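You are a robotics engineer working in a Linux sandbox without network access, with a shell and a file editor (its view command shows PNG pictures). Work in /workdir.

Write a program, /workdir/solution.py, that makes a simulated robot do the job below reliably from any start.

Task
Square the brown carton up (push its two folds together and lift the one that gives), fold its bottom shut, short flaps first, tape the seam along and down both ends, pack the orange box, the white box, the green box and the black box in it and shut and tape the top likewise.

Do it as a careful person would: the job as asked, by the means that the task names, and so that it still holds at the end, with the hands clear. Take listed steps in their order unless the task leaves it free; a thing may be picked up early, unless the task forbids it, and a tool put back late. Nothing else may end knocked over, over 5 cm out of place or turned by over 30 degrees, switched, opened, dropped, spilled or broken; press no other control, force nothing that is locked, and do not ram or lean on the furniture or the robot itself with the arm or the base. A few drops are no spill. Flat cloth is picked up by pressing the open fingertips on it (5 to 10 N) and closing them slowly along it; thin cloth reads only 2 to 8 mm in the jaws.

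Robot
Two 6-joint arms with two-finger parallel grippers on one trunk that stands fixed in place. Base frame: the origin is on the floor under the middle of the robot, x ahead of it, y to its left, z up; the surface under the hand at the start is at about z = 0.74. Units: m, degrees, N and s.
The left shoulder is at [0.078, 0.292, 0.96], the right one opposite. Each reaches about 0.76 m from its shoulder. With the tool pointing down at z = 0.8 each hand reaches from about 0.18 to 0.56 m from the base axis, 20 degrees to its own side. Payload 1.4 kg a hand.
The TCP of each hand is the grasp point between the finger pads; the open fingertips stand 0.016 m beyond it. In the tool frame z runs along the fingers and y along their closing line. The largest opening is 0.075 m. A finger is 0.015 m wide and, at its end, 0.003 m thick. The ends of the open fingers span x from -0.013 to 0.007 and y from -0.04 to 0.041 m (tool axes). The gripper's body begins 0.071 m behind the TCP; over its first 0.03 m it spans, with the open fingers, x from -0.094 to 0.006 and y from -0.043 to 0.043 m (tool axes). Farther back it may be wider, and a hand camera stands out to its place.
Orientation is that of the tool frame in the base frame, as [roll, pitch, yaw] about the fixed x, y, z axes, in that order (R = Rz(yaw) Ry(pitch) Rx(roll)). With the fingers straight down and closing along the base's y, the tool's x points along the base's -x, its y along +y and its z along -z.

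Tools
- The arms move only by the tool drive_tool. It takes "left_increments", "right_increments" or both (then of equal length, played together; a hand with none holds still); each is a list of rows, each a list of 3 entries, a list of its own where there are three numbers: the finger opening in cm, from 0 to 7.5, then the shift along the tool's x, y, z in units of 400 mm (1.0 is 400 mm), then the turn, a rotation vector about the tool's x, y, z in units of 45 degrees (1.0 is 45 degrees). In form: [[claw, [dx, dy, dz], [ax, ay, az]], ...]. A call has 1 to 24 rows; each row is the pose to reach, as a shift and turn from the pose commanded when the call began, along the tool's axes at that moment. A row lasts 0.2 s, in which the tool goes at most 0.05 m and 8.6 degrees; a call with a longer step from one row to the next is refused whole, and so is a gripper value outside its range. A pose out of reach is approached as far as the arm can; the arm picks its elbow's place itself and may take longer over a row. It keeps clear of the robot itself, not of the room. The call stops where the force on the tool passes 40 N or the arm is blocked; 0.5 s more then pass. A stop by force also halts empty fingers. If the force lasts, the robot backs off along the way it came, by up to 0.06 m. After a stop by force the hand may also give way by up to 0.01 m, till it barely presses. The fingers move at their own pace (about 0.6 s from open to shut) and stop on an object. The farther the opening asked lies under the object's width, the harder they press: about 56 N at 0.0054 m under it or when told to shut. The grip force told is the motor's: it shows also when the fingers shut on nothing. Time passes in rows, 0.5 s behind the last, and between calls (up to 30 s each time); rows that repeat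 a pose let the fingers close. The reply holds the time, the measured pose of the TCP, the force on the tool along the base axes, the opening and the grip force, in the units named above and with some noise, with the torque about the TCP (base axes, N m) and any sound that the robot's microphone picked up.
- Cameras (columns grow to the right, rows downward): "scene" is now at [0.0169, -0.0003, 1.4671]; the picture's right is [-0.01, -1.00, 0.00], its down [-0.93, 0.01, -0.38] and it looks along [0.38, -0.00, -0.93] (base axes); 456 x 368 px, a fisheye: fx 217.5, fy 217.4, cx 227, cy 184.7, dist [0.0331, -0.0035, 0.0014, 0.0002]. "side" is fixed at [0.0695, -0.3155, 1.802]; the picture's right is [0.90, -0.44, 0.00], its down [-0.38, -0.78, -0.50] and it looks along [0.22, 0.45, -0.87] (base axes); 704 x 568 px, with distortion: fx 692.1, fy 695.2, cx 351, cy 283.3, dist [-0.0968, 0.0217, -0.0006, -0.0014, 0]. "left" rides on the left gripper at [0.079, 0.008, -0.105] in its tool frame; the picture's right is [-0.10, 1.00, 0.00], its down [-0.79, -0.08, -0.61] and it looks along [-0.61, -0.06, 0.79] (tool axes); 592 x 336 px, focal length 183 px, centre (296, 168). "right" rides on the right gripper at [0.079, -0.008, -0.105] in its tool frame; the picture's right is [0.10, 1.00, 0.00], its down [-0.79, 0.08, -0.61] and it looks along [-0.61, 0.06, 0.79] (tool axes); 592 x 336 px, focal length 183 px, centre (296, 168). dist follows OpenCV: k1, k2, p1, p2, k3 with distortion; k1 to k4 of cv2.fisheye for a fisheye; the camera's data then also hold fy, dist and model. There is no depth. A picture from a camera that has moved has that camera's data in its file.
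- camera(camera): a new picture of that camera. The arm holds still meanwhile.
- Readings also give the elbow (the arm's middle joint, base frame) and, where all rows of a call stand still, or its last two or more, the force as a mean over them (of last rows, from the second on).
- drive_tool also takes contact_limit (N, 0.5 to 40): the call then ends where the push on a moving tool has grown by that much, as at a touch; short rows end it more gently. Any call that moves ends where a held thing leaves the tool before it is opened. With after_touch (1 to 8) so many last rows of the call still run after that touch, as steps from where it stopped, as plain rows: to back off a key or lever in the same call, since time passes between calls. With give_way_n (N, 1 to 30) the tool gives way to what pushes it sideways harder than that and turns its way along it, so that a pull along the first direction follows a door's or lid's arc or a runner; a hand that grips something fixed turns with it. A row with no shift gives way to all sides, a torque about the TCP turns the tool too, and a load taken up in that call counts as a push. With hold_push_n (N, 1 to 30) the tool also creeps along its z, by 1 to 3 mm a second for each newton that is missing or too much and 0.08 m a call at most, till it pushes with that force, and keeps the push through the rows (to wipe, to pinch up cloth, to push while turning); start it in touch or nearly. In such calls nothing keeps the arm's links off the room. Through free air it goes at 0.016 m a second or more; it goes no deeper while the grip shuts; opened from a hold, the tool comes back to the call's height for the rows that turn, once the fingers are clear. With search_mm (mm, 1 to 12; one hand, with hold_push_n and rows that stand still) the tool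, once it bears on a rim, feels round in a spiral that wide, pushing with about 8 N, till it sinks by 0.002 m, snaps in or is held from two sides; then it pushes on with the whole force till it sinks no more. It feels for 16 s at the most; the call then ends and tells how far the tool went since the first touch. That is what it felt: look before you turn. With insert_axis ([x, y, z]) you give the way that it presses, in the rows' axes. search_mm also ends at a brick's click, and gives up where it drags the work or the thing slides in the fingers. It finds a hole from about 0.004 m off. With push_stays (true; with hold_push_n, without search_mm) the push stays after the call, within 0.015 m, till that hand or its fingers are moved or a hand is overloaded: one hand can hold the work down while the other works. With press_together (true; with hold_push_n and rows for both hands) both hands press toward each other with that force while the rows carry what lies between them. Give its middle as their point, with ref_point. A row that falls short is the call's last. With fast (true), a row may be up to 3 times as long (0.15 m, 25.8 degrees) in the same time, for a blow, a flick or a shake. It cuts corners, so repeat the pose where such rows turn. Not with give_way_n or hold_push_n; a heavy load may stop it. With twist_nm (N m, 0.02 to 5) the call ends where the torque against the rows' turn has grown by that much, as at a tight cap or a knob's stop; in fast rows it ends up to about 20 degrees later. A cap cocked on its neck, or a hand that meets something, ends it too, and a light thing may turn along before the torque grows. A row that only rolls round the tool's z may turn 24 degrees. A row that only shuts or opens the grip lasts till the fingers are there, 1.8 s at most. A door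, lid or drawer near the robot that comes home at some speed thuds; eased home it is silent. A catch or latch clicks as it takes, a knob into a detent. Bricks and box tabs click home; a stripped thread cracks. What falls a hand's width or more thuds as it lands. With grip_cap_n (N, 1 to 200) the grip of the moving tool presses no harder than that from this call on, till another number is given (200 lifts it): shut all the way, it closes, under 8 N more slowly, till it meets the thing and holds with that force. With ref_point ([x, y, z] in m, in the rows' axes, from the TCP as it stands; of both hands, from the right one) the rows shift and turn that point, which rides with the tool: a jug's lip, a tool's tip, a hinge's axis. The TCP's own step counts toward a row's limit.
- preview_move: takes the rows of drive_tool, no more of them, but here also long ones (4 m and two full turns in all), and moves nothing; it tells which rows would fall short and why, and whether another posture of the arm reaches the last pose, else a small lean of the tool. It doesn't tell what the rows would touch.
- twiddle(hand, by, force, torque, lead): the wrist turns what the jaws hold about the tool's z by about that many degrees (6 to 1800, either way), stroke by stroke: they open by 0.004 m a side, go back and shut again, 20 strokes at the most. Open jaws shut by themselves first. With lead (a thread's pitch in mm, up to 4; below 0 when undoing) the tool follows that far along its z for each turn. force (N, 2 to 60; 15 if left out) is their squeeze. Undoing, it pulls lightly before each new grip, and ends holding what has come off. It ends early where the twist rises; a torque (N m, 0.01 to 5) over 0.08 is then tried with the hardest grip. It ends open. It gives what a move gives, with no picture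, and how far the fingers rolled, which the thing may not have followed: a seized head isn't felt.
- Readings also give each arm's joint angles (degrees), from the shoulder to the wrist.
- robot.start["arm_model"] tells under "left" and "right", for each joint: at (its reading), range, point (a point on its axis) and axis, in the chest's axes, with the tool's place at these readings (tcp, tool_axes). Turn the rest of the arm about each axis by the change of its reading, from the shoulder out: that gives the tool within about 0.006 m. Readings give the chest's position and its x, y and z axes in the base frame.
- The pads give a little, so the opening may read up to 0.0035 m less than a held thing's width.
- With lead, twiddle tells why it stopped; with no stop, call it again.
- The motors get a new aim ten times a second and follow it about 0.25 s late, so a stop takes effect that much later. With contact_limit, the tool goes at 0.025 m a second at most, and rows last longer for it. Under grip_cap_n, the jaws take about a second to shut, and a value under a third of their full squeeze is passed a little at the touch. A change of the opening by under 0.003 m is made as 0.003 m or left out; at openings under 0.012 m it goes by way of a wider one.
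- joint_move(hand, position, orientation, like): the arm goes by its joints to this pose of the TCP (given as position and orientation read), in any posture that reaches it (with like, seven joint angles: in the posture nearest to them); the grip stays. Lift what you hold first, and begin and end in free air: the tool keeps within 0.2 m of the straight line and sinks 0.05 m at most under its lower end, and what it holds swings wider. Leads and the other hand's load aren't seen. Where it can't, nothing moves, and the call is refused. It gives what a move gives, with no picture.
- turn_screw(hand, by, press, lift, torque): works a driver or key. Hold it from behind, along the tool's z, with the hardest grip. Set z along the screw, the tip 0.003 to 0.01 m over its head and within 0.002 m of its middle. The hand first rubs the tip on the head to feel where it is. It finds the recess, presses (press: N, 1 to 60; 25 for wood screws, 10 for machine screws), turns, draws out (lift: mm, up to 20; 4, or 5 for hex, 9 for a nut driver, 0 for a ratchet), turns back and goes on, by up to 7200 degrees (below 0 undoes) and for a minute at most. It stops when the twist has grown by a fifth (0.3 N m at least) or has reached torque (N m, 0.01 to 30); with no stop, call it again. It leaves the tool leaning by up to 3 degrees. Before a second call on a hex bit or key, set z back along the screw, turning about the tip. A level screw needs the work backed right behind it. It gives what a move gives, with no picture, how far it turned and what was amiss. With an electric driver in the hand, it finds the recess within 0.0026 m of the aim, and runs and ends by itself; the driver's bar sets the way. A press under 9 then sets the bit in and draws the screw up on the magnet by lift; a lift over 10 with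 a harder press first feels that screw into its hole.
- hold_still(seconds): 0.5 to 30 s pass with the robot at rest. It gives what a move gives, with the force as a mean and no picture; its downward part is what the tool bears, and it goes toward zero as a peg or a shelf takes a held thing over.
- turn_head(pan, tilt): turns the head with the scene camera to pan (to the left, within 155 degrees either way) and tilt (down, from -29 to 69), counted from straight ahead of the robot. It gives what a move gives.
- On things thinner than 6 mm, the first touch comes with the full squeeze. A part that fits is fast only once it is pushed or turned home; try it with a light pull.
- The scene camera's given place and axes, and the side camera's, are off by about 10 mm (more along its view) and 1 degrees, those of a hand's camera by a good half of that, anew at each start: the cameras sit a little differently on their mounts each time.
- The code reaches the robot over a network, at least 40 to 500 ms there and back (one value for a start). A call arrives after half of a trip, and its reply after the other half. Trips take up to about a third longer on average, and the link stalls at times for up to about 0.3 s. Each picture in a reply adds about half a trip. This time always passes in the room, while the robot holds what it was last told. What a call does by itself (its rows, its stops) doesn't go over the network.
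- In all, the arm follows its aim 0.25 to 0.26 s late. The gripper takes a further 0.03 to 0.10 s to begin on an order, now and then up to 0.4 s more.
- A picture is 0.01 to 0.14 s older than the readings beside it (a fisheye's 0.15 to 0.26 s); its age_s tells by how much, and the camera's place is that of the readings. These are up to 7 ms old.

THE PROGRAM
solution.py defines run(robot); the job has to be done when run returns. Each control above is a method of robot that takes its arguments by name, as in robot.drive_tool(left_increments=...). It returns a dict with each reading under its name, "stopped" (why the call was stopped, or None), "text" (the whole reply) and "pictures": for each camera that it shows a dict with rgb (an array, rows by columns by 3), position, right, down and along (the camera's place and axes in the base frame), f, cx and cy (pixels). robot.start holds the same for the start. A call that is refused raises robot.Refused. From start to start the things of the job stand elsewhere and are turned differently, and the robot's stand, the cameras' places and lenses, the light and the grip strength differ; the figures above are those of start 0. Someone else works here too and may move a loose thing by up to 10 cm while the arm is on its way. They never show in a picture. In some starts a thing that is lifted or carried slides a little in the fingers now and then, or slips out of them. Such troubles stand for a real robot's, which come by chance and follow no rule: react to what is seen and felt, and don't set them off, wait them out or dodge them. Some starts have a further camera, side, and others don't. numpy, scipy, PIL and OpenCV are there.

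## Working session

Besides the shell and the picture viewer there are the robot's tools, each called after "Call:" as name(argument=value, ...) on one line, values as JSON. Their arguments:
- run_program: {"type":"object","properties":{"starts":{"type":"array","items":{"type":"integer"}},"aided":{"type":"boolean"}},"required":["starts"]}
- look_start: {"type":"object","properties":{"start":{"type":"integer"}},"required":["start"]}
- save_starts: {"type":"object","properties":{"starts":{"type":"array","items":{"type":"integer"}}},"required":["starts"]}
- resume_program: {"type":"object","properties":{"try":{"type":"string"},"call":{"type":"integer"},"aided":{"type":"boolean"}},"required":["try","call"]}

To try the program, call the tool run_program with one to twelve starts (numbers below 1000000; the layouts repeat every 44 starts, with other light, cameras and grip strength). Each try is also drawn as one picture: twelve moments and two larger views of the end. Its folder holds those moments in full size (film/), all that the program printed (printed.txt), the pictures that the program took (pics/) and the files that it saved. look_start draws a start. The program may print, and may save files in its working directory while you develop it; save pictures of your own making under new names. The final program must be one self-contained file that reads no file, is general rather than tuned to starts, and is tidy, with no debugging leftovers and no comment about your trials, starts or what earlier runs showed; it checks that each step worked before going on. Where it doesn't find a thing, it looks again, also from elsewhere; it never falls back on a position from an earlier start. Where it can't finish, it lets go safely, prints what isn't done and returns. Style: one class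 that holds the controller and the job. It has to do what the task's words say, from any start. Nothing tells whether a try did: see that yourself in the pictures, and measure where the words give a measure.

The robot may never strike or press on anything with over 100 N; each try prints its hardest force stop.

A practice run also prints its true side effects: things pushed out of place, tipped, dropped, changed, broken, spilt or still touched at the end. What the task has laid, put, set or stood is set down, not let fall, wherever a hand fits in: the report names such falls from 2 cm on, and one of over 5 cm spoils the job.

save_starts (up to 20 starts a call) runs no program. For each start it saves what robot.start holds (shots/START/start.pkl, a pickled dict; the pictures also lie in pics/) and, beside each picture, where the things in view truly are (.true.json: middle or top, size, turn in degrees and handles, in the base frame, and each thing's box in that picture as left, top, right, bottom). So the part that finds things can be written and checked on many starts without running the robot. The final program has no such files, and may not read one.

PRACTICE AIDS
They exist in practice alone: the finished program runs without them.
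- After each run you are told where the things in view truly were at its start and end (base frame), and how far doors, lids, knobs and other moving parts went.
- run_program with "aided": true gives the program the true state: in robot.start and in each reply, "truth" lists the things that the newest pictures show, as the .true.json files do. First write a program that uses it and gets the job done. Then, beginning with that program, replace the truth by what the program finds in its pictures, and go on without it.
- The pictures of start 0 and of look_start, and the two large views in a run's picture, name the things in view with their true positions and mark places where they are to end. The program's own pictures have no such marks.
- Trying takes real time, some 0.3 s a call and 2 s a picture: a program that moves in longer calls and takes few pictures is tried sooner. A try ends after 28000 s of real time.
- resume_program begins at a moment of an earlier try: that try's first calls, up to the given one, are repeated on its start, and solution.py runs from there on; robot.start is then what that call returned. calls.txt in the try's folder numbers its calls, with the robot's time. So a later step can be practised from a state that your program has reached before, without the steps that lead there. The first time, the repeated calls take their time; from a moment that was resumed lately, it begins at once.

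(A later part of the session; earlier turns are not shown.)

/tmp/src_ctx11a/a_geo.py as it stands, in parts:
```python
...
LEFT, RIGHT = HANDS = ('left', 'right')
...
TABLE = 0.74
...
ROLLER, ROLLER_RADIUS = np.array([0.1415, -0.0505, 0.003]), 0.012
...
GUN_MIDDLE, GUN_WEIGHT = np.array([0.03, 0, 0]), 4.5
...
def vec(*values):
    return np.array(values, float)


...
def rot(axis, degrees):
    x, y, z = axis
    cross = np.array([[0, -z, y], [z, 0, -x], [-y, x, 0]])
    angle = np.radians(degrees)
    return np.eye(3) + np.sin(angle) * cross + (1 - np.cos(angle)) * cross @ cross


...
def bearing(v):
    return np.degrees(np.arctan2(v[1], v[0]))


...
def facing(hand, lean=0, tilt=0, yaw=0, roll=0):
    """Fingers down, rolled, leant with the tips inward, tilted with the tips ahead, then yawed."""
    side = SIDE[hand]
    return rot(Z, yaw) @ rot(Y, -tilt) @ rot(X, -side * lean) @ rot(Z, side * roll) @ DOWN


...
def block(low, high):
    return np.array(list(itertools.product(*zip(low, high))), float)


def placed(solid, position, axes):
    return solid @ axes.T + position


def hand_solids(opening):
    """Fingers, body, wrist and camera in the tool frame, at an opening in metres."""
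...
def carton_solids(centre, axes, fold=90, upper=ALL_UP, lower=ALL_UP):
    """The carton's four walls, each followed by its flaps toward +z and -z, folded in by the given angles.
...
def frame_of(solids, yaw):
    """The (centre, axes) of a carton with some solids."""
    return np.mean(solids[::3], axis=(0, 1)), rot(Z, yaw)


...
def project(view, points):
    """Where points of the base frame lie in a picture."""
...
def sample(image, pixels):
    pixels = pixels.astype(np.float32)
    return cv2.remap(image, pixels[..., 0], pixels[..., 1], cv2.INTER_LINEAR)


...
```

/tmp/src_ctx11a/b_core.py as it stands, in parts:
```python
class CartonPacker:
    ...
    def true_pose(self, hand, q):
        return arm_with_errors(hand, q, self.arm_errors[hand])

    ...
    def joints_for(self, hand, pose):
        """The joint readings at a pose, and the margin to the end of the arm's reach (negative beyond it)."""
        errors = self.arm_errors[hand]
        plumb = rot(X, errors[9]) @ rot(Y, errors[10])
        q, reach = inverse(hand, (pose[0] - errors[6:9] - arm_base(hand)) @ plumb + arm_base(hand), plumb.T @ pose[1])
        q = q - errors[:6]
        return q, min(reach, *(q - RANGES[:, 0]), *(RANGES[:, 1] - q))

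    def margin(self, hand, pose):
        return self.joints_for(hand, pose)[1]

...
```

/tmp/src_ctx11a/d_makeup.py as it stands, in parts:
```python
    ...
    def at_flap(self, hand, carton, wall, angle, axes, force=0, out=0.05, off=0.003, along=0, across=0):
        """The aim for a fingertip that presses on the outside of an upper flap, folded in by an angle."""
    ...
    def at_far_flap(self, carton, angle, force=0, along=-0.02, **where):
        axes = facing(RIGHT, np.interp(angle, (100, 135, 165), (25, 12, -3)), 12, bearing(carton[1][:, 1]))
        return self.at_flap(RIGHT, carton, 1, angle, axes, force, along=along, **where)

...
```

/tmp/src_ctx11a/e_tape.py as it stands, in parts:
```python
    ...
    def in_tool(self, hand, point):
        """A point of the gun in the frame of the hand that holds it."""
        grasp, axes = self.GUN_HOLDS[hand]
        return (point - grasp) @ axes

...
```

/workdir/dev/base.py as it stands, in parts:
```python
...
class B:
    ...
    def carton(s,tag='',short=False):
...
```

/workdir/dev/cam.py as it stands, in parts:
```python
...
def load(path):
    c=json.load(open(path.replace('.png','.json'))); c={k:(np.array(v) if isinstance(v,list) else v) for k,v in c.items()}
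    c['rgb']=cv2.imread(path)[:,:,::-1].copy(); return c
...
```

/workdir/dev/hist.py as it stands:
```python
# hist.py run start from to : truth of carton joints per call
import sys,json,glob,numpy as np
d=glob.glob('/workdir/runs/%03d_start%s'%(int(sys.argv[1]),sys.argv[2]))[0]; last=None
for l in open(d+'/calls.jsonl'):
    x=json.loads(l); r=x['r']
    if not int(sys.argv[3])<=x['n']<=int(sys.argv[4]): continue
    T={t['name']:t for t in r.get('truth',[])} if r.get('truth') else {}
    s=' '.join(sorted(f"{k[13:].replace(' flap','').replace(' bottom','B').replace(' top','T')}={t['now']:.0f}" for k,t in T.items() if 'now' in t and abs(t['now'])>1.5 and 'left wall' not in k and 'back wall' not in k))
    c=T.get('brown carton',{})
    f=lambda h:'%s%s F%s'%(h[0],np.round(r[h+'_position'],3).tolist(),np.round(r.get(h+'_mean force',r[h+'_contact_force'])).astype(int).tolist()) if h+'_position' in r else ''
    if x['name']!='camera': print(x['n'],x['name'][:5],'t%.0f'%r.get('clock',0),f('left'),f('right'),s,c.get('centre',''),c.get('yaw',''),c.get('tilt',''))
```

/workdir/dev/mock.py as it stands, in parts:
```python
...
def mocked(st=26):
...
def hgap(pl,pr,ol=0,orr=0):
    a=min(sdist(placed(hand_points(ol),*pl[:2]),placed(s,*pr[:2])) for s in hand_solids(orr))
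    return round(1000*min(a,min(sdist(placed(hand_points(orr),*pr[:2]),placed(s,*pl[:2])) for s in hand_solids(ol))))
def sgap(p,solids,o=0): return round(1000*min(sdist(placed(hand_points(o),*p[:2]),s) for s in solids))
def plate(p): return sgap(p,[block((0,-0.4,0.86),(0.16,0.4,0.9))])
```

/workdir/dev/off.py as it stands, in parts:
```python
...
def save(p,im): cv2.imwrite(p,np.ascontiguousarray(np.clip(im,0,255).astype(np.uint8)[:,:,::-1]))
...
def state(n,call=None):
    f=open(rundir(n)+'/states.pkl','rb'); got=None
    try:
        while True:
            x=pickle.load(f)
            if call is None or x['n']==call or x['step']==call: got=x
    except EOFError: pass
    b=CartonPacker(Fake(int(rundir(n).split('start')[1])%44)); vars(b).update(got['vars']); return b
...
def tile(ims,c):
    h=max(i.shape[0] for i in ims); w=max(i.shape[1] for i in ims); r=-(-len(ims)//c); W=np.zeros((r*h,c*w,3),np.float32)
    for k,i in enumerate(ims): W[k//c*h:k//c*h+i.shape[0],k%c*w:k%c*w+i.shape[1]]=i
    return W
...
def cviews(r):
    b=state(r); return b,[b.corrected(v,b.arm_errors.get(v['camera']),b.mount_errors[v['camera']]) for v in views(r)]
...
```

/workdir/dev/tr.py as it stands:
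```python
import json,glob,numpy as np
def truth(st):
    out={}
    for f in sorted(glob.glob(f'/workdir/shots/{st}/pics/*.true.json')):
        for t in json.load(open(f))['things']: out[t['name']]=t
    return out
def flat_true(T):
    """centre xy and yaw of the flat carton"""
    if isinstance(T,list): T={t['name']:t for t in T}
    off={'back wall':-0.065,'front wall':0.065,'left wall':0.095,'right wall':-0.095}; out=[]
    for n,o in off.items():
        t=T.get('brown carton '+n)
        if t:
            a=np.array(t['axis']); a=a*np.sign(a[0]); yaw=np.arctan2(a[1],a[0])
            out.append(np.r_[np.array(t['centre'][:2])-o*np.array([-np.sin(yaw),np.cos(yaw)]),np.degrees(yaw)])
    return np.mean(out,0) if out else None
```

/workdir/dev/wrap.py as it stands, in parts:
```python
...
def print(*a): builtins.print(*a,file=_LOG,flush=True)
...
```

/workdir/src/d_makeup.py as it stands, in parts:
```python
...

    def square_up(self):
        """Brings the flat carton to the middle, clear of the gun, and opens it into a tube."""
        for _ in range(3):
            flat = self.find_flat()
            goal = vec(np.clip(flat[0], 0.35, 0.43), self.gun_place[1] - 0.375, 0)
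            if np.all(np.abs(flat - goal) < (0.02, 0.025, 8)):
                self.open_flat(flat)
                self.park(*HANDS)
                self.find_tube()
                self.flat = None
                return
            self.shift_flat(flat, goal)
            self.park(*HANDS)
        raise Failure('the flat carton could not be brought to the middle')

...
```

```bash
cd /workdir; cat dev/mock.py; cat dev/off.py; cat dev/lib2.py; python3 dev/hist.py 72 0 203 209;  python3 dev/hist.py 72 2 221 227
```

```text
exec(open('/workdir/dev/off.py').read())
def mocked(st=26):
    b=CartonPacker(Fake(st)); b.low=[]
    def play(rows,**k):
        for h in rows:
            m=min(min(*(q-RANGES[:,0]),*(RANGES[:,1]-q),inverse(h,*forward(h,q))[1]) for q,c in rows[h]); b.low.append((round(m,1),h,rows[h][-1][0].round()))
            p,R=forward(h,rows[h][-1][0]); b.command[h]=(p,R)
            b.reading=dict(b.reading); b.reading[h+'_position']=p; b.reading[h+'_orientation']=Rotation.from_matrix(R).as_euler('xyz',degrees=True)
    b.play=play; b.show=b.gun_show=b.look=b.wait=lambda *a:None; b.park(*HANDS)
    def rep(t): print(t,[min((x for x in b.low if x[1]==h),key=lambda x:x[0],default=None) for h in HANDS]); b.low.clear()
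    b.rep=rep; return b
from scipy.spatial import ConvexHull
def sdist(P,S):
    e=ConvexHull(S).equations; return (P@e[:,:3].T+e[:,3]).max(1).min()
def hgap(pl,pr,ol=0,orr=0):
    a=min(sdist(placed(hand_points(ol),*pl[:2]),placed(s,*pr[:2])) for s in hand_solids(orr))
    return round(1000*min(a,min(sdist(placed(hand_points(orr),*pr[:2]),placed(s,*pl[:2])) for s in hand_solids(ol))))
def sgap(p,solids,o=0): return round(1000*min(sdist(placed(hand_points(o),*p[:2]),s) for s in solids))
def plate(p): return sgap(p,[block((0,-0.4,0.86),(0.16,0.4,0.9))])
# offline: exec the sources
import glob,pickle,sys,json
sys.path.insert(0,'/workdir/dev')
exec(''.join(open(f).read() for f in sorted(glob.glob('/workdir/src/[a-y]_*.py'))))
np.set_printoptions(precision=4,suppress=True,linewidth=220)
from tr import truth,flat_true
def save(p,im): cv2.imwrite(p,np.ascontiguousarray(np.clip(im,0,255).astype(np.uint8)[:,:,::-1]))
class Fake:
    def __init__(s,st): s.start=pickle.load(open(f'/workdir/shots/{st}/start.pkl','rb'))
    def camera(s,camera): return s.start
def rundir(n): return glob.glob('/workdir/runs/'+('%03d_start%d'%n if isinstance(n,tuple) else f'{int(n):03d}_*'))[0]
def views(n):
    vs=pickle.load(open(rundir(n)+'/views.pkl','rb'))
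    for v in vs: v['rgb']=balanced(v['rgb'])
    return vs
def state(n,call=None):
    f=open(rundir(n)+'/states.pkl','rb'); got=None
    try:
        while True:
            x=pickle.load(f)
            if call is None or x['n']==call or x['step']==call: got=x
    except EOFError: pass
    b=CartonPacker(Fake(int(rundir(n).split('start')[1])%44)); vars(b).update(got['vars']); return b
def draw(view,solids,k=2,colour=None,reach=3):
    im=view['rgb'].copy(); im[view['clear']==0]=im[view['clear']==0]*0.6+(60,0,60)
    im=cv2.resize(im,None,fx=k,fy=k,interpolation=cv2.INTER_CUBIC)
    if solids:
        w,n=outline(view,solids); px=project(view,w@np.concatenate(solids))
        off=find_edges(view,px,n,colour,reach) if colour and len(px) else np.zeros(len(px))
        for p,o in zip(px,off):
            cv2.circle(im,tuple(np.rint(((p+0.5)*k-0.5)*8).astype(int)),8,(255,255,0) if abs(o)<1.2 else (255,0,0),-1,shift=3)
    return im
def tile(ims,c):
    h=max(i.shape[0] for i in ims); w=max(i.shape[1] for i in ims); r=-(-len(ims)//c); W=np.zeros((r*h,c*w,3),np.float32)
    for k,i in enumerate(ims): W[k//c*h:k//c*h+i.shape[0],k%c*w:k%c*w+i.shape[1]]=i
    return W
def remask(b,v):
    if v['camera'] in HANDS:
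        h=v['camera']; sol=[block((0.1, y, 0.86), (0.16, y + 0.1, 0.9)) for y in np.arange(-0.4, 0.35, 0.1)]+[placed(s,*forward(h,v['joints'])) for s in hand_solids(0.075)[:3]]
    else: sol=[block((0.1, y, 0.86), (0.16, y + 0.1, 0.9)) for y in np.arange(-0.4, 0.35, 0.1)]
    v['clear']=v['clear']&(255-cv2.dilate(shadow(v,sol),np.ones((9,9),np.uint8)))

def cviews(r):
    b=state(r); return b,[b.corrected(v,b.arm_errors.get(v['camera']),b.mount_errors[v['camera']]) for v in views(r)]
def unfold(carton,vnear,vlid,vfar,k=1):
    c,F=carton; ys=np.arange(0.075,-0.075,-0.001/k); e,t=LENGTH/2+CARD,HINGES[0]+CARD/2; out=[]
    for v,pts in ((vnear,[(-e,z) for z in np.arange(-0.05,t,0.001/k)]),(vlid,[(x,t) for x in np.arange(-e,e,0.001/k)]),(vfar,[(e,z) for z in np.arange(t,-0.05,-0.001/k)])):
        P=np.array([[(x,y,z) for x,z in pts] for y in ys]); out+=[sample(v['rgb'],project(v,placed(P,c,F))),np.zeros((len(ys),2,3),np.float32)]
    return np.hstack(out)
def probe(b,h,pose):
    p,R=forward(h,b.joint_aim(h,pose)); o,A=b.command[h]
    r=b.robot.preview_move(**{h+'_increments':[[float(b.claw[h]),list((p-o)@A/0.4),list(turn_between(A,R)/45)]]})
    return r['text']
203 drive t387 l[0.27, 0.014, 0.962] F[0, -1, 0] r[0.494, -0.074, 0.962] F[-3, -1, 0] backB=-8 right wall=87 [0.366, -0.066, 0.851] -26.0 90
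205 drive t389 l[0.282, 0.01, 0.961] F[-1, 3, 0] r[0.482, -0.071, 0.958] F[5, 1, 1] backB=-8 right wall=87 [0.366, -0.066, 0.851] -26.0 90
206 drive t390 l[0.282, 0.01, 0.961] F[-1, 0, 0] r[0.485, -0.07, 0.96] F[-1, 0, 0] backB=-8 right wall=87 [0.366, -0.066, 0.851] -26.0 90
207 drive t391 l[0.281, 0.009, 0.96] F[1, -2, 1] r[0.485, -0.071, 0.96] F[0, 0, -1] backB=-8 right wall=87 [0.366, -0.066, 0.851] -26.0 90
208 drive t397 l[0.327, -0.018, 0.909] F[0, -1, 6] r[0.44, -0.046, 0.901] F[4, 2, 3] backB=-8 frontT=5 leftB=101 right wall=87 rightB=106 [0.365, -0.07, 0.851] -26.0 90
209 drive t398 l[0.327, -0.018, 0.909] F[0, -1, 6] r[0.44, -0.046, 0.901] F[4, 2, 3] backB=-8 frontT=5 leftB=100 right wall=87 rightB=106 [0.365, -0.07, 0.851] -26.0 90
222 drive t411 l[0.279, 0.038, 0.959] F[0, 2, -1] r[0.481, -0.053, 0.964] F[-5, -1, -1] backB=-7 right wall=91 [0.364, -0.05, 0.851] -26.0 90
223 drive t412 l[0.281, 0.035, 0.961] F[0, 0, -1] r[0.48, -0.054, 0.961] F[0, 0, 0] backB=-7 right wall=91 [0.364, -0.05, 0.851] -26.0 90
224 drive t419 l[0.32, 0.016, 0.874] F[2, 1, 2] r[0.442, -0.033, 0.87] F[3, 4, 2] backB=-7 frontB=-2 frontT=4 leftB=146 right wall=87 rightB=143 [0.36, -0.051, 0.851] -26.0 90
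225 drive t421 l[0.307, 0.024, 0.865] F[3, 0, 0] r[0.457, -0.039, 0.86] F[1, 4, 0] backB=-7 frontT=4 leftB=168 right wall=87 rightB=166 [0.36, -0.05, 0.852] -25.0 90
226 hold_ t425 l[0.307, 0.024, 0.865] F[2, 0, 1] r[0.457, -0.039, 0.86] F[1, 3, 0] backB=-7 frontT=4 leftB=168 right wall=87 rightB=166 [0.36, -0.05, 0.852] -25.0 90
227 drive t428 l[0.326, 0.011, 0.935] F[1, 0, -2] r[0.436, -0.031, 0.935] F[0, 1, 0] backB=-7 leftB=105 right wall=87 rightB=105 [0.359, -0.049, 0.851] -24.0 90
```

```bash
cd /workdir; cat > /tmp/sf.py <<'E'
exec(open('/workdir/dev/mock.py').read())
def path(b,carton,lo,ro,style):
    out=[]
    for angle in range(0,166,15):
        L=b.at_flap(LEFT,carton,3,angle,style(angle,bearing(carton[1][:,1])),0,along=lo); R=b.at_far_flap(carton,angle,0,ro)
        sol=carton_solids(*carton,90,(0,angle,-7,angle))
        out.append((angle,sgap(L,[sol[1]]),sgap(L,[sol[7]]),sgap(L,[sol[9]]),sgap(R,[sol[1]]),sgap(R,[sol[7]]),sgap(R,[sol[3]]),hgap(L,R),round(b.margin(LEFT,L)),round(b.margin(RIGHT,R)),plate(L)))
    return np.array(out)
def style(angle,yaw): return facing(LEFT,np.interp(angle,(100,135,165),(28,15,0)),15,yaw,-35)
if __name__=='__main__':
    b=state((72,0),207); carton=frame_of(b.solids,-26); print(carton[0],b.skew)
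    print('angle Lfront Lback Lwall Rfront Rback Rwall hh mL mR plate'); print(path(b,carton,-0.021+0.001*b.skew,-0.015-0.001*b.skew,style))
    for a in (60,90,105,120): print(b.joints_for(LEFT,b.at_flap(LEFT,carton,3,a,style(a,64),0,along=-0.023))[0].round())
E
python3 /tmp/sf.py
```

```text
[ 0.3966 -0.0078  0.8515] -3.3180258745843307
angle Lfront Lback Lwall Rfront Rback Rwall hh mL mR plate
[[  0  18  58  46  24  50  46  75  38   7  80]
 [ 15  18  57  45  25  48  45  63  39   6  79]
 [ 30  15  55  40  26  46  41  50  40   6  75]
 [ 45  13  48  33  23  38  34  39  42   7  68]
 [ 60   9  45  32  22  32  33  33  44   7  58]
 [ 75   8  35  30  20  27  31  28  44   7  46]
 [ 90   3  32  26  19  16  26  27  45   7  39]
 [105   1  20  17  19  12  19  25  44   8  37]
 [120   0  19  15  21   5  13  20  43   9  38]
 [135  -2  18   7  22   5   9  15  38  18  38]
 [150  -2  17   2  23   4   3  13  30  27  40]
 [165  -2  16  -2  23   3  -2  13  22  35  42]]
[ 54.  14. 100.  44. 114.  74.]
[ 53.  17. 103.  39. 114.  73.]
[ 53.  19. 103.  39. 113.  74.]
[ 52.  23.  98.  44. 111.  75.]
```

```bash
cd /workdir; cat > /tmp/sf2.py <<'E'
exec(open('/tmp/sf.py').read().split("if __name__")[0])
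b=mocked(26)
res=[]
cartons=[(vec(x,y,0.8515),rot(Z,a)) for x,y,a in ((0.39,0,-26),(0.37,-0.06,-33),(0.41,0.03,-19),(0.37,0.03,-33),(0.41,-0.06,-19))]
c=cartons[0]
for along in (-0.015,-0.018):
  for tilt in (5,10,15,20):
    for roll in (-50,-42,-35,-25,-15):
        g=[];m=[]
        for angle in (30,75,105,135,165):
            st=lambda yaw:facing(LEFT,np.interp(angle,(100,135,165),(28,15,0)),tilt,yaw,roll)
            L=b.at_flap(LEFT,c,3,angle,st(64),0,along=along); R=b.at_far_flap(c,angle,0,along); sol=carton_solids(*c,90,(0,angle,-7,angle))
            g.append((sgap(L,[sol[1]]),sgap(L,[sol[7]]),hgap(L,R),plate(L)))
            m.append(min(b.margin(LEFT,b.at_flap(LEFT,k,3,angle,st(bearing(k[1][:,1])),0,along=along)) for k in cartons))
        print(along,tilt,roll,np.min(g,0),round(min(m)))
for along in (-0.015,-0.018,-0.021):
  for tilt in (6,12,18,24):
    g=[]
    for angle in (30,75,105,135,165):
        R=b.at_flap(RIGHT,c,1,angle,facing(RIGHT,np.interp(angle,(100,135,165),(25,12,-3)),tilt,64),0,along=along); sol=carton_solids(*c,90,(0,angle,-7,angle))
        g.append((sgap(R,[sol[1]]),sgap(R,[sol[7]]),round(b.margin(RIGHT,R))))
    print('R',along,tilt,np.min(g,0))
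E
python3 /tmp/sf2.py | awk '{printf "%s | ", $0; if (NR%3==0) print ""}'
```

```text
-0.015 5 -50 [-2 -2  4 40] 17 | -0.015 5 -42 [ 1  1  8 40] 18 | -0.015 5 -35 [ 6 -2 11 43] 19 | 
-0.015 5 -25 [12 -1 20 48] 21 | -0.015 5 -15 [13 -2 33 54] 12 | -0.015 10 -50 [-1  3  4 38] 12 | 
-0.015 10 -42 [-1 -1  8 38] 13 | -0.015 10 -35 [-2 -2 13 39] 14 | -0.015 10 -25 [ 3 -2 18 44] 15 | 
-0.015 10 -15 [10  3 30 50] 11 | -0.015 15 -50 [-2 13  4 34] 10 | -0.015 15 -42 [-2  9  8 34] 7 | 
-0.015 15 -35 [-2  7 10 35] 8 | -0.015 15 -25 [-2  6 20 39] 10 | -0.015 15 -15 [ 2 11 29 46] 9 | 
-0.015 20 -50 [-2 23  4 30] 7 | -0.015 20 -42 [-2 19  7 31] 9 | -0.015 20 -35 [-2 17 13 31] 10 | 
-0.015 20 -25 [ 0 16 18 34] 7 | -0.015 20 -15 [-2 15 28 40] 6 | -0.018 5 -50 [-1 -2  4 38] 17 | 
-0.018 5 -42 [-1 -2  8 40] 18 | -0.018 5 -35 [ 3  0 11 42] 19 | -0.018 5 -25 [ 9 -2 20 48] 20 | 
-0.018 5 -15 [16 -2 33 53] 12 | -0.018 10 -50 [-2  6  4 36] 11 | -0.018 10 -42 [ 1  2  8 36] 12 | 
-0.018 10 -35 [-2  0 13 38] 14 | -0.018 10 -25 [ 0 -1 18 43] 15 | -0.018 10 -15 [ 7  6 30 50] 11 | 
-0.018 15 -50 [-2 16  4 34] 9 | -0.018 15 -42 [-2 12  8 34] 6 | -0.018 15 -35 [-2 10 10 34] 8 | 
-0.018 15 -25 [-2  9 20 37] 9 | -0.018 15 -15 [-1 11 29 44] 8 | -0.018 20 -50 [-2 26  4 29] 7 | 
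-0.018 20 -42 [-2 22  7 30] 8 | -0.018 20 -35 [-2 20 13 31] 9 | -0.018 20 -25 [-2 19 18 34] 7 | 
-0.018 20 -15 [-1 18 28 39] 6 | R -0.015 6 [17 -2  9] | R -0.015 12 [15  7  7] | 
R -0.015 18 [ 7 16  7] | R -0.015 24 [-2 27  9] | R -0.018 6 [16  1  6] | 
R -0.018 12 [13 10  7] | R -0.018 18 [ 4 19  8] | R -0.018 24 [-2 30  9] | 
R -0.021 6 [14  4  6] | R -0.021 12 [11 12  7] | R -0.021 18 [ 2 22  8] | 
R -0.021 24 [-2 32  9] | 
```

```bash
cd /workdir; cat > /tmp/sf3.py <<'E'
exec(open('/workdir/dev/mock.py').read())
b=mocked(26)
HP=np.array([a+(c-a)*s for solid in hand_solids(0) for a,c in itertools.combinations(solid,2) for s in np.linspace(0,1,25)])
def gaps(p,c):
    P=(placed(HP,*p[:2])-c[0])@c[1]
    def g(dy): 
        d=np.c_[np.abs(P[:,0])-0.095,dy,P[:,2]-0.1115]
        return 1000*np.where(d.max(1)>0,np.linalg.norm(np.maximum(d,0),axis=1),d.max(1)).min()
    return g(P[:,1]+0.065),g(0.065-P[:,1])
cartons=[(vec(x,y,0.8515),rot(Z,a)) for x,y,a in ((0.39,0,-26),(0.37,-0.06,-33),(0.41,0.03,-19),(0.37,0.03,-33),(0.41,-0.06,-19))]
c=cartons[0]
def L(k,angle,lean,tilt,roll,along): return b.at_flap(LEFT,k,3,angle,facing(LEFT,lean,tilt,bearing(k[1][:,1]),roll),0,along=along)
if __name__=='__main__':
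  for angle,lean in ((75,28),(100,28),(135,15),(165,0)):
    R=b.at_far_flap(c,angle,0,-0.018); print('angle',angle,'R',np.round(gaps(R,c)),'now',np.round(gaps(L(c,angle,lean,15,-35,-0.021),c)))
    res=[]
    for tilt in (3,6,9,12,15):
      for roll in (-55,-45,-35,-25,-15,-5):
        p=L(c,angle,lean,tilt,roll,-0.018); g=gaps(p,c)
        m=min(min(b.margin(LEFT,q:=L(k,angle,lean,tilt,roll,-0.018)),99) for k in cartons)
        res.append((round(min(g)),np.round(g).tolist(),tilt,roll,hgap(p,R),round(m)))
    for r in sorted(res)[::-1][:5]: print('   ',r)
E
python3 /tmp/sf3.py
```

```text
angle 75 R [ 4. 31.] now [ 9. 42.]
    (24, [24.0, 26.0], 3, -45, 19, 44)
    (22, [22.0, 32.0], 3, -55, 21, 44)
    (22, [22.0, 25.0], 9, -25, 28, 24)
    (22, [22.0, 25.0], 6, -35, 22, 34)
    (21, [21.0, 21.0], 9, -15, 47, 14)
angle 100 R [-10.  14.] now [-2. 24.]
    (7, [7.0, 7.0], 3, -45, 19, 44)
    (6, [9.0, 6.0], 6, -35, 22, 34)
    (5, [5.0, 11.0], 9, -35, 25, 34)
    (5, [5.0, 10.0], 12, -25, 29, 24)
    (4, [6.0, 4.0], 9, -25, 28, 24)
angle 135 R [-21.   6.] now [-16.   7.]
    (-5, [-5.0, -4.0], 12, -25, 21, 21)
    (-6, [-4.0, -6.0], 3, -55, 6, 35)
    (-7, [-4.0, -7.0], 9, -35, 14, 32)
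    (-7, [-7.0, -6.0], 3, -5, 48, 3)
    (-8, [-5.0, -8.0], 9, -25, 18, 22)
angle 165 R [-37.   6.] now [-17.   6.]
    (-6, [-4.0, -6.0], 3, -55, 3, 18)
    (-7, [-4.0, -7.0], 9, -35, 13, 15)
    (-8, [-5.0, -8.0], 6, -45, 5, 16)
    (-9, [-9.0, -2.0], 6, -55, 3, 15)
    (-10, [-10.0, 3.0], 15, -25, 20, 9)
```

```bash
cd /workdir; cat > /tmp/sf3.py <<'E'
exec(open('/workdir/dev/mock.py').read())
b=mocked(26)
EQ=[ConvexHull(s).equations for s in hand_solids(0)]
FL=[np.array([(x,y,z) for x in np.arange(-0.095,0.096,0.004) for z in np.arange(0.1115,0.05,-0.005)]) for y in (-0.067,0.067)]
def gaps(p,c,parts=False):
    out=[]
    for f in FL:
        P=(placed(f,*c)-p[0])@p[1]
        d=[1000*(P@e[:,:3].T+e[:,3]).max(1).min()-2 for e in EQ]
        out.append(np.round(d) if parts else min(d))
    return out
cartons=[(vec(x,y,0.8515),rot(Z,a)) for x,y,a in ((0.39,0,-26),(0.37,-0.06,-33),(0.41,0.03,-19),(0.37,0.03,-33),(0.41,-0.06,-19))]
c=cartons[0]
def L(k,angle,lean,tilt,roll,along): return b.at_flap(LEFT,k,3,angle,facing(LEFT,lean,tilt,bearing(k[1][:,1]),roll),0,along=along)
if __name__=='__main__':
  sched=((60,28),(80,28),(100,28),(118,21),(135,15),(165,0))
  for angle,lean in sched:
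    R=b.at_far_flap(c,angle,0,-0.018); print('angle',angle,'R',gaps(R,c,1),'now',gaps(L(c,angle,lean,15,-35,-0.021),c,1))
  res=[]
  for along in (-0.012,-0.018,-0.024,-0.03,-0.036):
    for tilt in (0,4,8,12,16,20):
      for roll in (-65,-55,-45,-35,-25,-15,-5):
        g=[];hh=[];m=[]
        for angle,lean in sched:
            p=L(c,angle,lean,tilt,roll,along); g.append(gaps(p,c)); hh.append(hgap(p,b.at_far_flap(c,angle,0,max(along,-0.022))))
            m+=[b.margin(LEFT,L(k,angle,lean,tilt,roll,along)) for k in cartons[1:]]
        res.append((round(np.min(g)),np.min(g,0).round().tolist(),along,tilt,roll,min(hh),round(min(m))))
  for r in sorted(res)[::-1][:14]: print('   ',r)
E
python3 /tmp/sf3.py
```

```text
angle 60 R [array([21., 21., 21., 38., 37.]), array([ 32.,  39.,  55.,  81., 133.])] now [array([17., 11., 19., 40., 38.]), array([ 51.,  39.,  44.,  70., 104.])]
angle 80 R [array([17., 18., 17., 34., 30.]), array([ 22.,  27.,  36.,  62., 139.])] now [array([15.,  6.,  7., 29., 28.]), array([ 44.,  33.,  27.,  53., 101.])]
angle 100 R [array([15., 15., 14., 30., 28.]), array([ 11.,  14.,  17.,  43., 145.])] now [array([12.,  5., -4., 18., 27.]), array([ 36.,  28.,  17.,  39., 106.])]
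angle 118 R [array([20., 19., 19., 35., 25.]), array([  5.,   5.,   7.,  24., 149.])] now [array([ 11.,   4., -11.,   9.,  26.]), array([ 29.,  23.,   9.,  33., 114.])]
angle 135 R [array([20., 19., 17., 33., 26.]), array([  5.,   5.,   7.,  25., 152.])] now [array([ 11.,   5., -12.,   2.,  28.]), array([ 22.,  21.,   5.,  26., 122.])]
angle 165 R [array([19., 19., 15., 30., 26.]), array([  6.,   6.,   7.,  25., 155.])] now [array([ 10.,   5., -11.,   0.,  30.]), array([ 20.,  20.,   4.,  21., 134.])]
    (8, [8.0, 11.0], -0.036, 4, -5, 49, 1)
    (7, [15.0, 7.0], -0.036, 0, -5, 48, 1)
    (7, [7.0, 10.0], -0.03, 8, -5, 48, 0)
    (6, [13.0, 6.0], -0.03, 4, -5, 49, 1)
    (6, [6.0, 9.0], -0.024, 12, -5, 48, -1)
    (5, [12.0, 5.0], -0.024, 8, -5, 49, 1)
    (5, [11.0, 5.0], -0.018, 12, -5, 48, 0)
    (5, [9.0, 5.0], -0.012, 16, -5, 46, -2)
    (4, [4.0, 9.0], -0.018, 16, -5, 46, -3)
    (2, [2.0, 15.0], -0.036, 8, -5, 48, -1)
    (2, [2.0, 9.0], -0.012, 20, -5, 44, -4)
    (1, [21.0, 1.0], -0.03, 0, -5, 47, 2)
    (1, [7.0, 1.0], -0.036, 0, -15, 32, 11)
    (1, [2.0, 1.0], -0.012, 16, -15, 30, 8)
```

```bash
cd /workdir; cat > /tmp/sf4.py <<'E'
exec(open('/tmp/sf3.py').read().split("if __name__")[0])
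S=hand_solids(0); S[2]=block((-0.094,-0.044,-0.09),(0.006,0.044,-0.064)); EQ=[ConvexHull(s).equations for s in S]
sched=((0,28),(80,28),(100,28),(118,21),(135,15),(165,0))
res=[]
for along in (-0.016,-0.02,-0.024):
    for tilt in (6,8,10,12,14):
      for roll in (-16,-13,-10):
        g=[];m=[];m0=[]
        for angle,lean in sched:
            p=L(c,angle,lean,tilt,roll,along); g.append(gaps(p,c)); m0.append(b.margin(LEFT,p))
            m+=[b.margin(LEFT,L(k,angle,lean,tilt,roll,along)) for k in cartons[1:]]
        res.append((round(np.min(g)),np.min(g,0).round().tolist(),along,tilt,roll,round(min(m0)),round(min(m))))
for r in sorted(res)[::-1][:14]: print('   ',r)
for along in (-0.015,-0.02,-0.024):
  for tilt in (10,12,14,16):
    print(along,tilt,np.min([gaps(b.at_flap(RIGHT,c,1,a,facing(RIGHT,np.interp(a,(100,135,165),(25,12,-3)),tilt,64),0,along=along),c) for a,_ in sched],0).round(),end=' | ')
E
python3 /tmp/sf4.py
```

```text
    (5, [5.0, 5.0], -0.024, 10, -10, 16, 4)
    (4, [6.0, 4.0], -0.016, 14, -10, 15, 4)
    (4, [6.0, 4.0], -0.02, 12, -10, 16, 5)
    (3, [9.0, 3.0], -0.024, 8, -10, 16, 5)
    (3, [4.0, 3.0], -0.024, 10, -13, 19, 6)
    (3, [3.0, 7.0], -0.024, 12, -10, 15, 4)
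    (3, [3.0, 6.0], -0.02, 14, -10, 15, 4)
    (2, [9.0, 2.0], -0.02, 10, -10, 16, 5)
    (2, [4.0, 2.0], -0.016, 14, -13, 18, 6)
    (2, [4.0, 2.0], -0.02, 12, -13, 19, 6)
    (2, [2.0, 2.0], -0.024, 10, -16, 22, 9)
    (1, [12.0, 1.0], -0.024, 6, -10, 16, 5)
    (1, [9.0, 1.0], -0.016, 12, -10, 16, 5)
    (1, [7.0, 1.0], -0.024, 8, -13, 19, 6)
-0.015 10 [17.  0.] | -0.015 12 [17.  2.] | -0.015 14 [13.  5.] | -0.015 16 [10.  7.] | -0.02 10 [13.  5.] | -0.02 12 [12.  7.] | -0.02 14 [10.  9.] | -0.02 16 [ 7. 12.] | -0.024 10 [11.  8.] | -0.024 12 [ 9. 10.] | -0.024 14 [ 6. 13.] | -0.024 16 [ 3. 15.] | 
```

```bash
cd /workdir; cat > /tmp/top.py <<'E'
exec(open('/workdir/dev/off.py').read())
ims=[]
for r in ((72,0),(66,5),(72,1),(66,3)):
    b,vs=cviews(r); v=[v for v in vs if v['camera']=='scene' and any('find_flat' in w for w in v['why']) and 'square_up' in v['why']][0]
    xs=np.arange(0.85,0.1,-0.0025); ys=np.arange(0.55,-1.0,-0.0025)
    P=np.dstack([*np.meshgrid(xs,ys,indexing='ij'),np.full((len(xs),len(ys)),TABLE)])
    im=sample(v['rgb'],project(v,P)).copy()
    for x in np.arange(0.2,0.81,0.1): cv2.putText(im,'%.1f'%x,(0,int((0.85-x)/0.0025)+4),0,0.35,(255,255,0)); im[int((0.85-x)/0.0025),::6]=255
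    for y in np.arange(-0.9,0.51,0.1): cv2.putText(im,'%.1f'%y,(int((0.55-y)/0.0025)-12,295),0,0.35,(255,255,0)); im[::6,int((0.55-y)/0.0025)]=255
    ims.append(im)
save('v/a.png',tile(ims,2))
E
python3 /tmp/top.py
```

```text
(no output)
```

View /workdir/v/a.png

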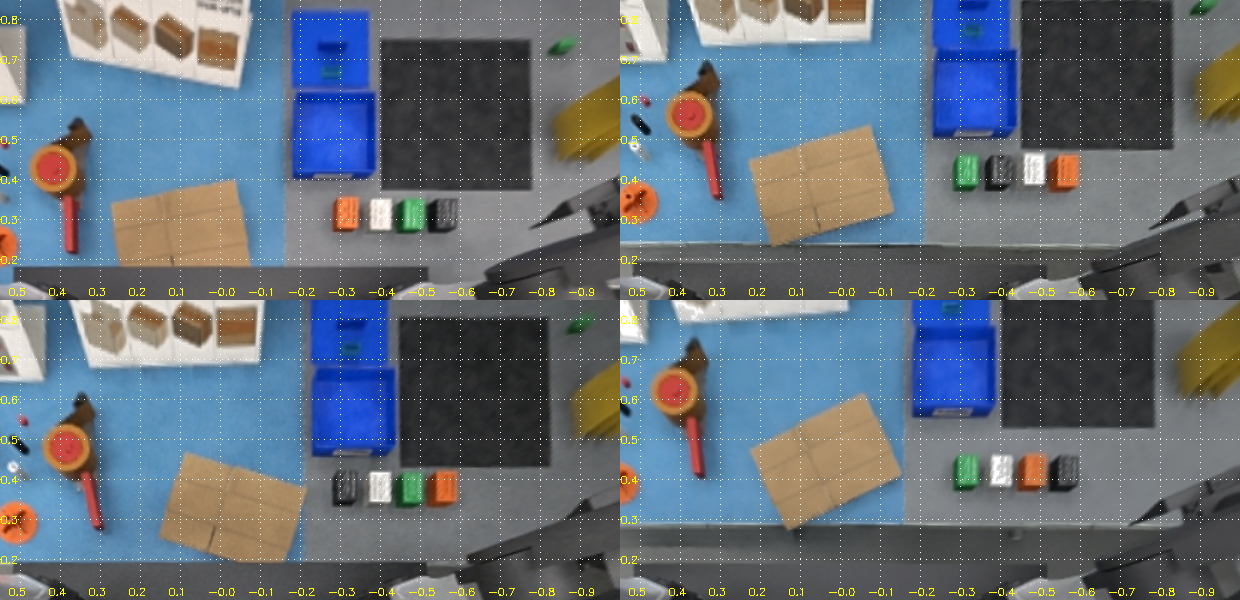

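```bash
cd /workdir; cat > /tmp/fg.py <<'E'
exec(open('/workdir/dev/off.py').read())
b,vs=cviews((72,2))
for v in vs:
    if v['n']>289: print(v['n'],v['camera'],v['why'][-3:],{k:v['truth'].get('red tape gun',{}).get(k) for k in ('centre','yaw','tilt','handles')})
ims=[v['rgb'] for v in vs if v['n']>289 and v['camera']=='left'][:4]
save('v/a.png',tile(ims,2))
print([t for t in json.load(open('/workdir/shots/2/pics/000_scene.true.json'))][:1] if 0 else '')
E
python3 /tmp/fg.py | cut -c1-220 | head -14
```

```text
297 scene ['seek_carton', 'seek', 'viewpoints'] {'centre': None, 'yaw': None, 'tilt': None, 'handles': None}
300 scene ['place_carton', 'pinch', 'confirm_carton'] {'centre': [0.531, 0.024, 0.769], 'yaw': 66.0, 'tilt': 0, 'handles': [[0.509, -0.069, 0.769]]}
308 scene ['seek_carton', 'seek', 'viewpoints'] {'centre': None, 'yaw': None, 'tilt': None, 'handles': None}
309 scene ['find_gun', 'seek', 'viewpoints'] {'centre': None, 'yaw': None, 'tilt': None, 'handles': None}
311 scene ['find_gun', 'seek', 'viewpoints'] {'centre': None, 'yaw': None, 'tilt': None, 'handles': None}
314 scene ['find_gun', 'seek', 'viewpoints'] {'centre': None, 'yaw': None, 'tilt': None, 'handles': None}
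317 left ['find_gun', 'seek', 'viewpoints'] {'centre': [0.532, 0.024, 0.769], 'yaw': 66.0, 'tilt': 0, 'handles': [[0.509, -0.068, 0.769]]}
320 right ['find_gun', 'seek', 'viewpoints'] {'centre': None, 'yaw': None, 'tilt': None, 'handles': None}
323 left ['tape_seam', 'take_gun', 'grasp_gun'] {'centre': [0.532, 0.024, 0.769], 'yaw': 66.0, 'tilt': 0, 'handles': [[0.509, -0.068, 0.769]]}
331 scene ['seek_carton', 'seek', 'viewpoints'] {'centre': None, 'yaw': None, 'tilt': None, 'handles': None}
332 scene ['find_gun', 'seek', 'viewpoints'] {'centre': None, 'yaw': None, 'tilt': None, 'handles': None}
334 scene ['find_gun', 'seek', 'viewpoints'] {'centre': None, 'yaw': None, 'tilt': None, 'handles': None}
337 scene ['find_gun', 'seek', 'viewpoints'] {'centre': None, 'yaw': None, 'tilt': None, 'handles': None}
340 left ['find_gun', 'seek', 'viewpoints'] {'centre': [0.532, 0.024, 0.769], 'yaw': 66.0, 'tilt': 0, 'handles': [[0.509, -0.068, 0.769]]}
```

View /workdir/v/a.png

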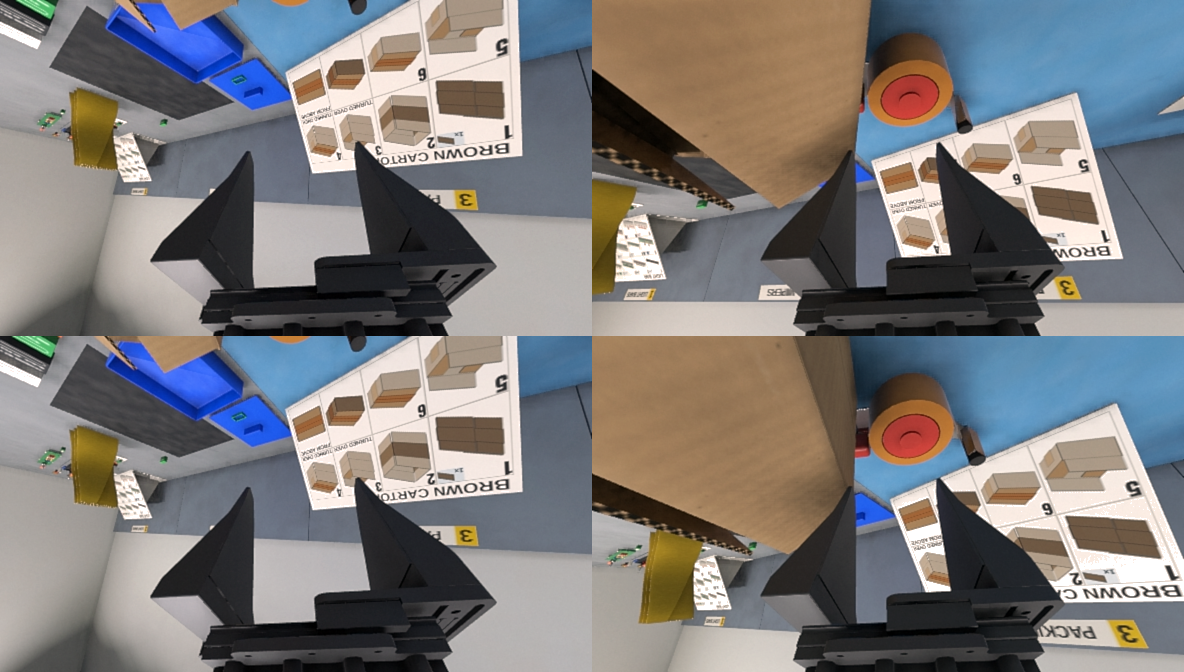

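```bash
cd /workdir; cat > /tmp/gs.py <<'E'
exec(open('/workdir/dev/mock.py').read())
b=mocked(26)
print('grasp point rows x, cols y; nose yaw range with margin>4')
ys=np.arange(-0.2,-0.81,-0.075); print('     ',*['%9.2f'%y for y in ys])
for x in np.arange(0.6,0.19,-0.05):
    row=[]
    for y in ys:
        ok=[a for a in range(0,360,10) if min(b.margin(RIGHT,(vec(x,y,z),rot(Z,a)@rot(X,180))) for z in (0.765,0.83))>4]
        row.append('%4d..%3d'%(ok[0],ok[-1])+('*' if ok and len(ok)<(ok[-1]-ok[0])/10+1 else '') if ok else '        -')
    print('%.2f '%x,*row)
p=b.true_pose(RIGHT,b.GUN_ASIDE); print(p[0],placed(b.in_tool(RIGHT,GUN_MIDDLE),*p),placed(b.in_tool(RIGHT,ROLLER),*p))
E
python3 /tmp/gs.py
```

```text
grasp point rows x, cols y; nose yaw range with margin>4
          -0.20     -0.28     -0.35     -0.43     -0.50     -0.58     -0.65     -0.73     -0.80
0.60          -         -         -         -         -         -         -         -         -
0.55    80..310*   70..300*   60..290*   50..280*   40..270*         -         -         -         -
0.50    80..310   70..300   60..290   50..280   40..270*   30..260*         -         -         -
0.45    80..310   70..300   60..290   50..280   40..270   30..260*   20..250*         -         -
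0.40    80..310   70..300   60..290   40..280   30..260   30..260   20..250*         -         -
0.35    80..320   70..300   50..290   40..270   30..260   20..250   20..240   10..240*         -
0.30    80..320   70..300   50..290   30..270   20..260   20..250   10..240   10..230*         -
0.25    90..330   70..310   40..290   30..270   20..250   10..240    0..230    0..230         -
0.20    90..340   60..320   40..290   20..260   10..240    0..230    0..230    0..350*    0..350*
[ 0.4033 -0.3575  1.2853] [ 0.4154 -0.3183  1.1691] [ 0.4389 -0.3467  1.0524]
```

```bash
cd /workdir; cat dev/tr.py; python3 - <<'E'
exec(open('/workdir/dev/off.py').read())
out=[]
for st in range(44):
    T=truth(st)
    g=T.get('red tape gun'); 
    dx=dy=None
    for n,(x0,y0) in {'blue case':(0.5,-0.272),'white guide roller':(0.355,0.535),'black guide roller':(0.42,0.535),'roll hub':(0.24,0.555)}.items():
        if n in T: dx,dy=T[n]['centre'][0]-x0,T[n]['centre'][1]-y0
    out.append('%d:%s %s'%(st,'%.2f,%.2f'%(dx,dy) if dx is not None else '?', '(%.2f,%.2f,%d)'%(g['centre'][0]-(dx or 0),g['centre'][1]-(dy or 0),g['yaw']) if g else '-'))
print(' | '.join(out))
E
```

```text
import json,glob,numpy as np
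def truth(st):
    out={}
    for f in sorted(glob.glob(f'/workdir/shots/{st}/pics/*.true.json')):
        for t in json.load(open(f))['things']: out[t['name']]=t
    return out
def flat_true(T):
    """centre xy and yaw of the flat carton"""
    if isinstance(T,list): T={t['name']:t for t in T}
    off={'back wall':-0.065,'front wall':0.065,'left wall':0.095,'right wall':-0.095}; out=[]
    for n,o in off.items():
        t=T.get('brown carton '+n)
        if t:
            a=np.array(t['axis']); a=a*np.sign(a[0]); yaw=np.arctan2(a[1],a[0])
            out.append(np.r_[np.array(t['centre'][:2])-o*np.array([-np.sin(yaw),np.cos(yaw)]),np.degrees(yaw)])
    return np.mean(out,0) if out else None
0:0.00,0.00 - | 1:? (0.41,0.34,12) | 2:? (0.39,0.43,12) | 3:0.15,0.00 (0.39,0.37,7) | 4:? (0.33,0.43,6) | 5:? (0.49,0.34,10) | 6:? (0.45,0.39,4) | 7:0.00,-0.05 (0.43,0.39,6) | 8:0.15,-0.05 (0.33,0.39,12) | 9:0.10,-0.10 (0.35,0.40,12) | 10:0.05,0.00 (0.41,0.38,7) | 11:0.05,-0.10 (0.44,0.38,6) | 12:0.05,0.00 (0.40,0.36,3) | 13:0.00,0.00 (0.43,0.37,-1) | 14:? (0.53,0.33,8) | 15:0.10,-0.10 (0.37,0.38,9) | 16:0.05,-0.05 (0.41,0.37,3) | 17:? (0.41,0.38,10) | 18:0.10,0.00 (0.35,0.39,3) | 19:? (0.51,0.28,10) | 20:0.10,-0.05 - | 21:? (0.46,0.33,10) | 22:? (0.52,0.28,11) | 23:0.05,-0.10 (0.37,0.39,9) | 24:0.05,0.00 (0.39,0.38,3) | 25:0.05,-0.10 (0.34,0.39,7) | 26:0.05,-0.05 (0.36,0.38,10) | 27:0.15,-0.05 (0.44,0.38,-2) | 28:0.15,-0.10 (0.34,0.39,13) | 29:? (0.49,0.33,6) | 30:0.10,-0.05 (0.33,0.39,5) | 31:0.10,0.00 (0.42,0.38,7) | 32:0.00,0.00 (0.37,0.38,5) | 33:0.05,-0.05 (0.36,0.38,10) | 34:? (0.51,0.43,3) | 35:? (0.46,0.43,10) | 36:? (0.50,0.44,0) | 37:0.10,-0.15 (0.36,0.38,1) | 38:? - | 39:? (0.46,0.32,2) | 40:0.05,0.00 (0.37,0.40,9) | 41:? - | 42:? (0.46,0.38,3) | 43:0.05,0.00 (0.36,0.38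,10)
```

```bash
cd /workdir
cp -r src dev/src_optionB; python3 - <<'E'
exec(open('/workdir/dev/ed.py').read())
D='d_makeup.py'
import inspect; print(inspect.signature(sub), open('/workdir/dev/ed.py').read())
E
```

```text
(f, a, b) import sys
def sub(f,a,b):
    p='/workdir/src/'+f; s=open(p).read(); assert s.count(a)==1,(f,s.count(a),a[:60]); open(p,'w').write(s.replace(a,b))
def cut(f,a,z,b):
    p='/workdir/src/'+f; s=open(p).read(); assert s.count(a)==1,(f,s.count(a),a[:60]); i=s.index(a); j=s.index(z,i+1) if z else len(s); open(p,'w').write(s[:i]+b+s[j:])
```

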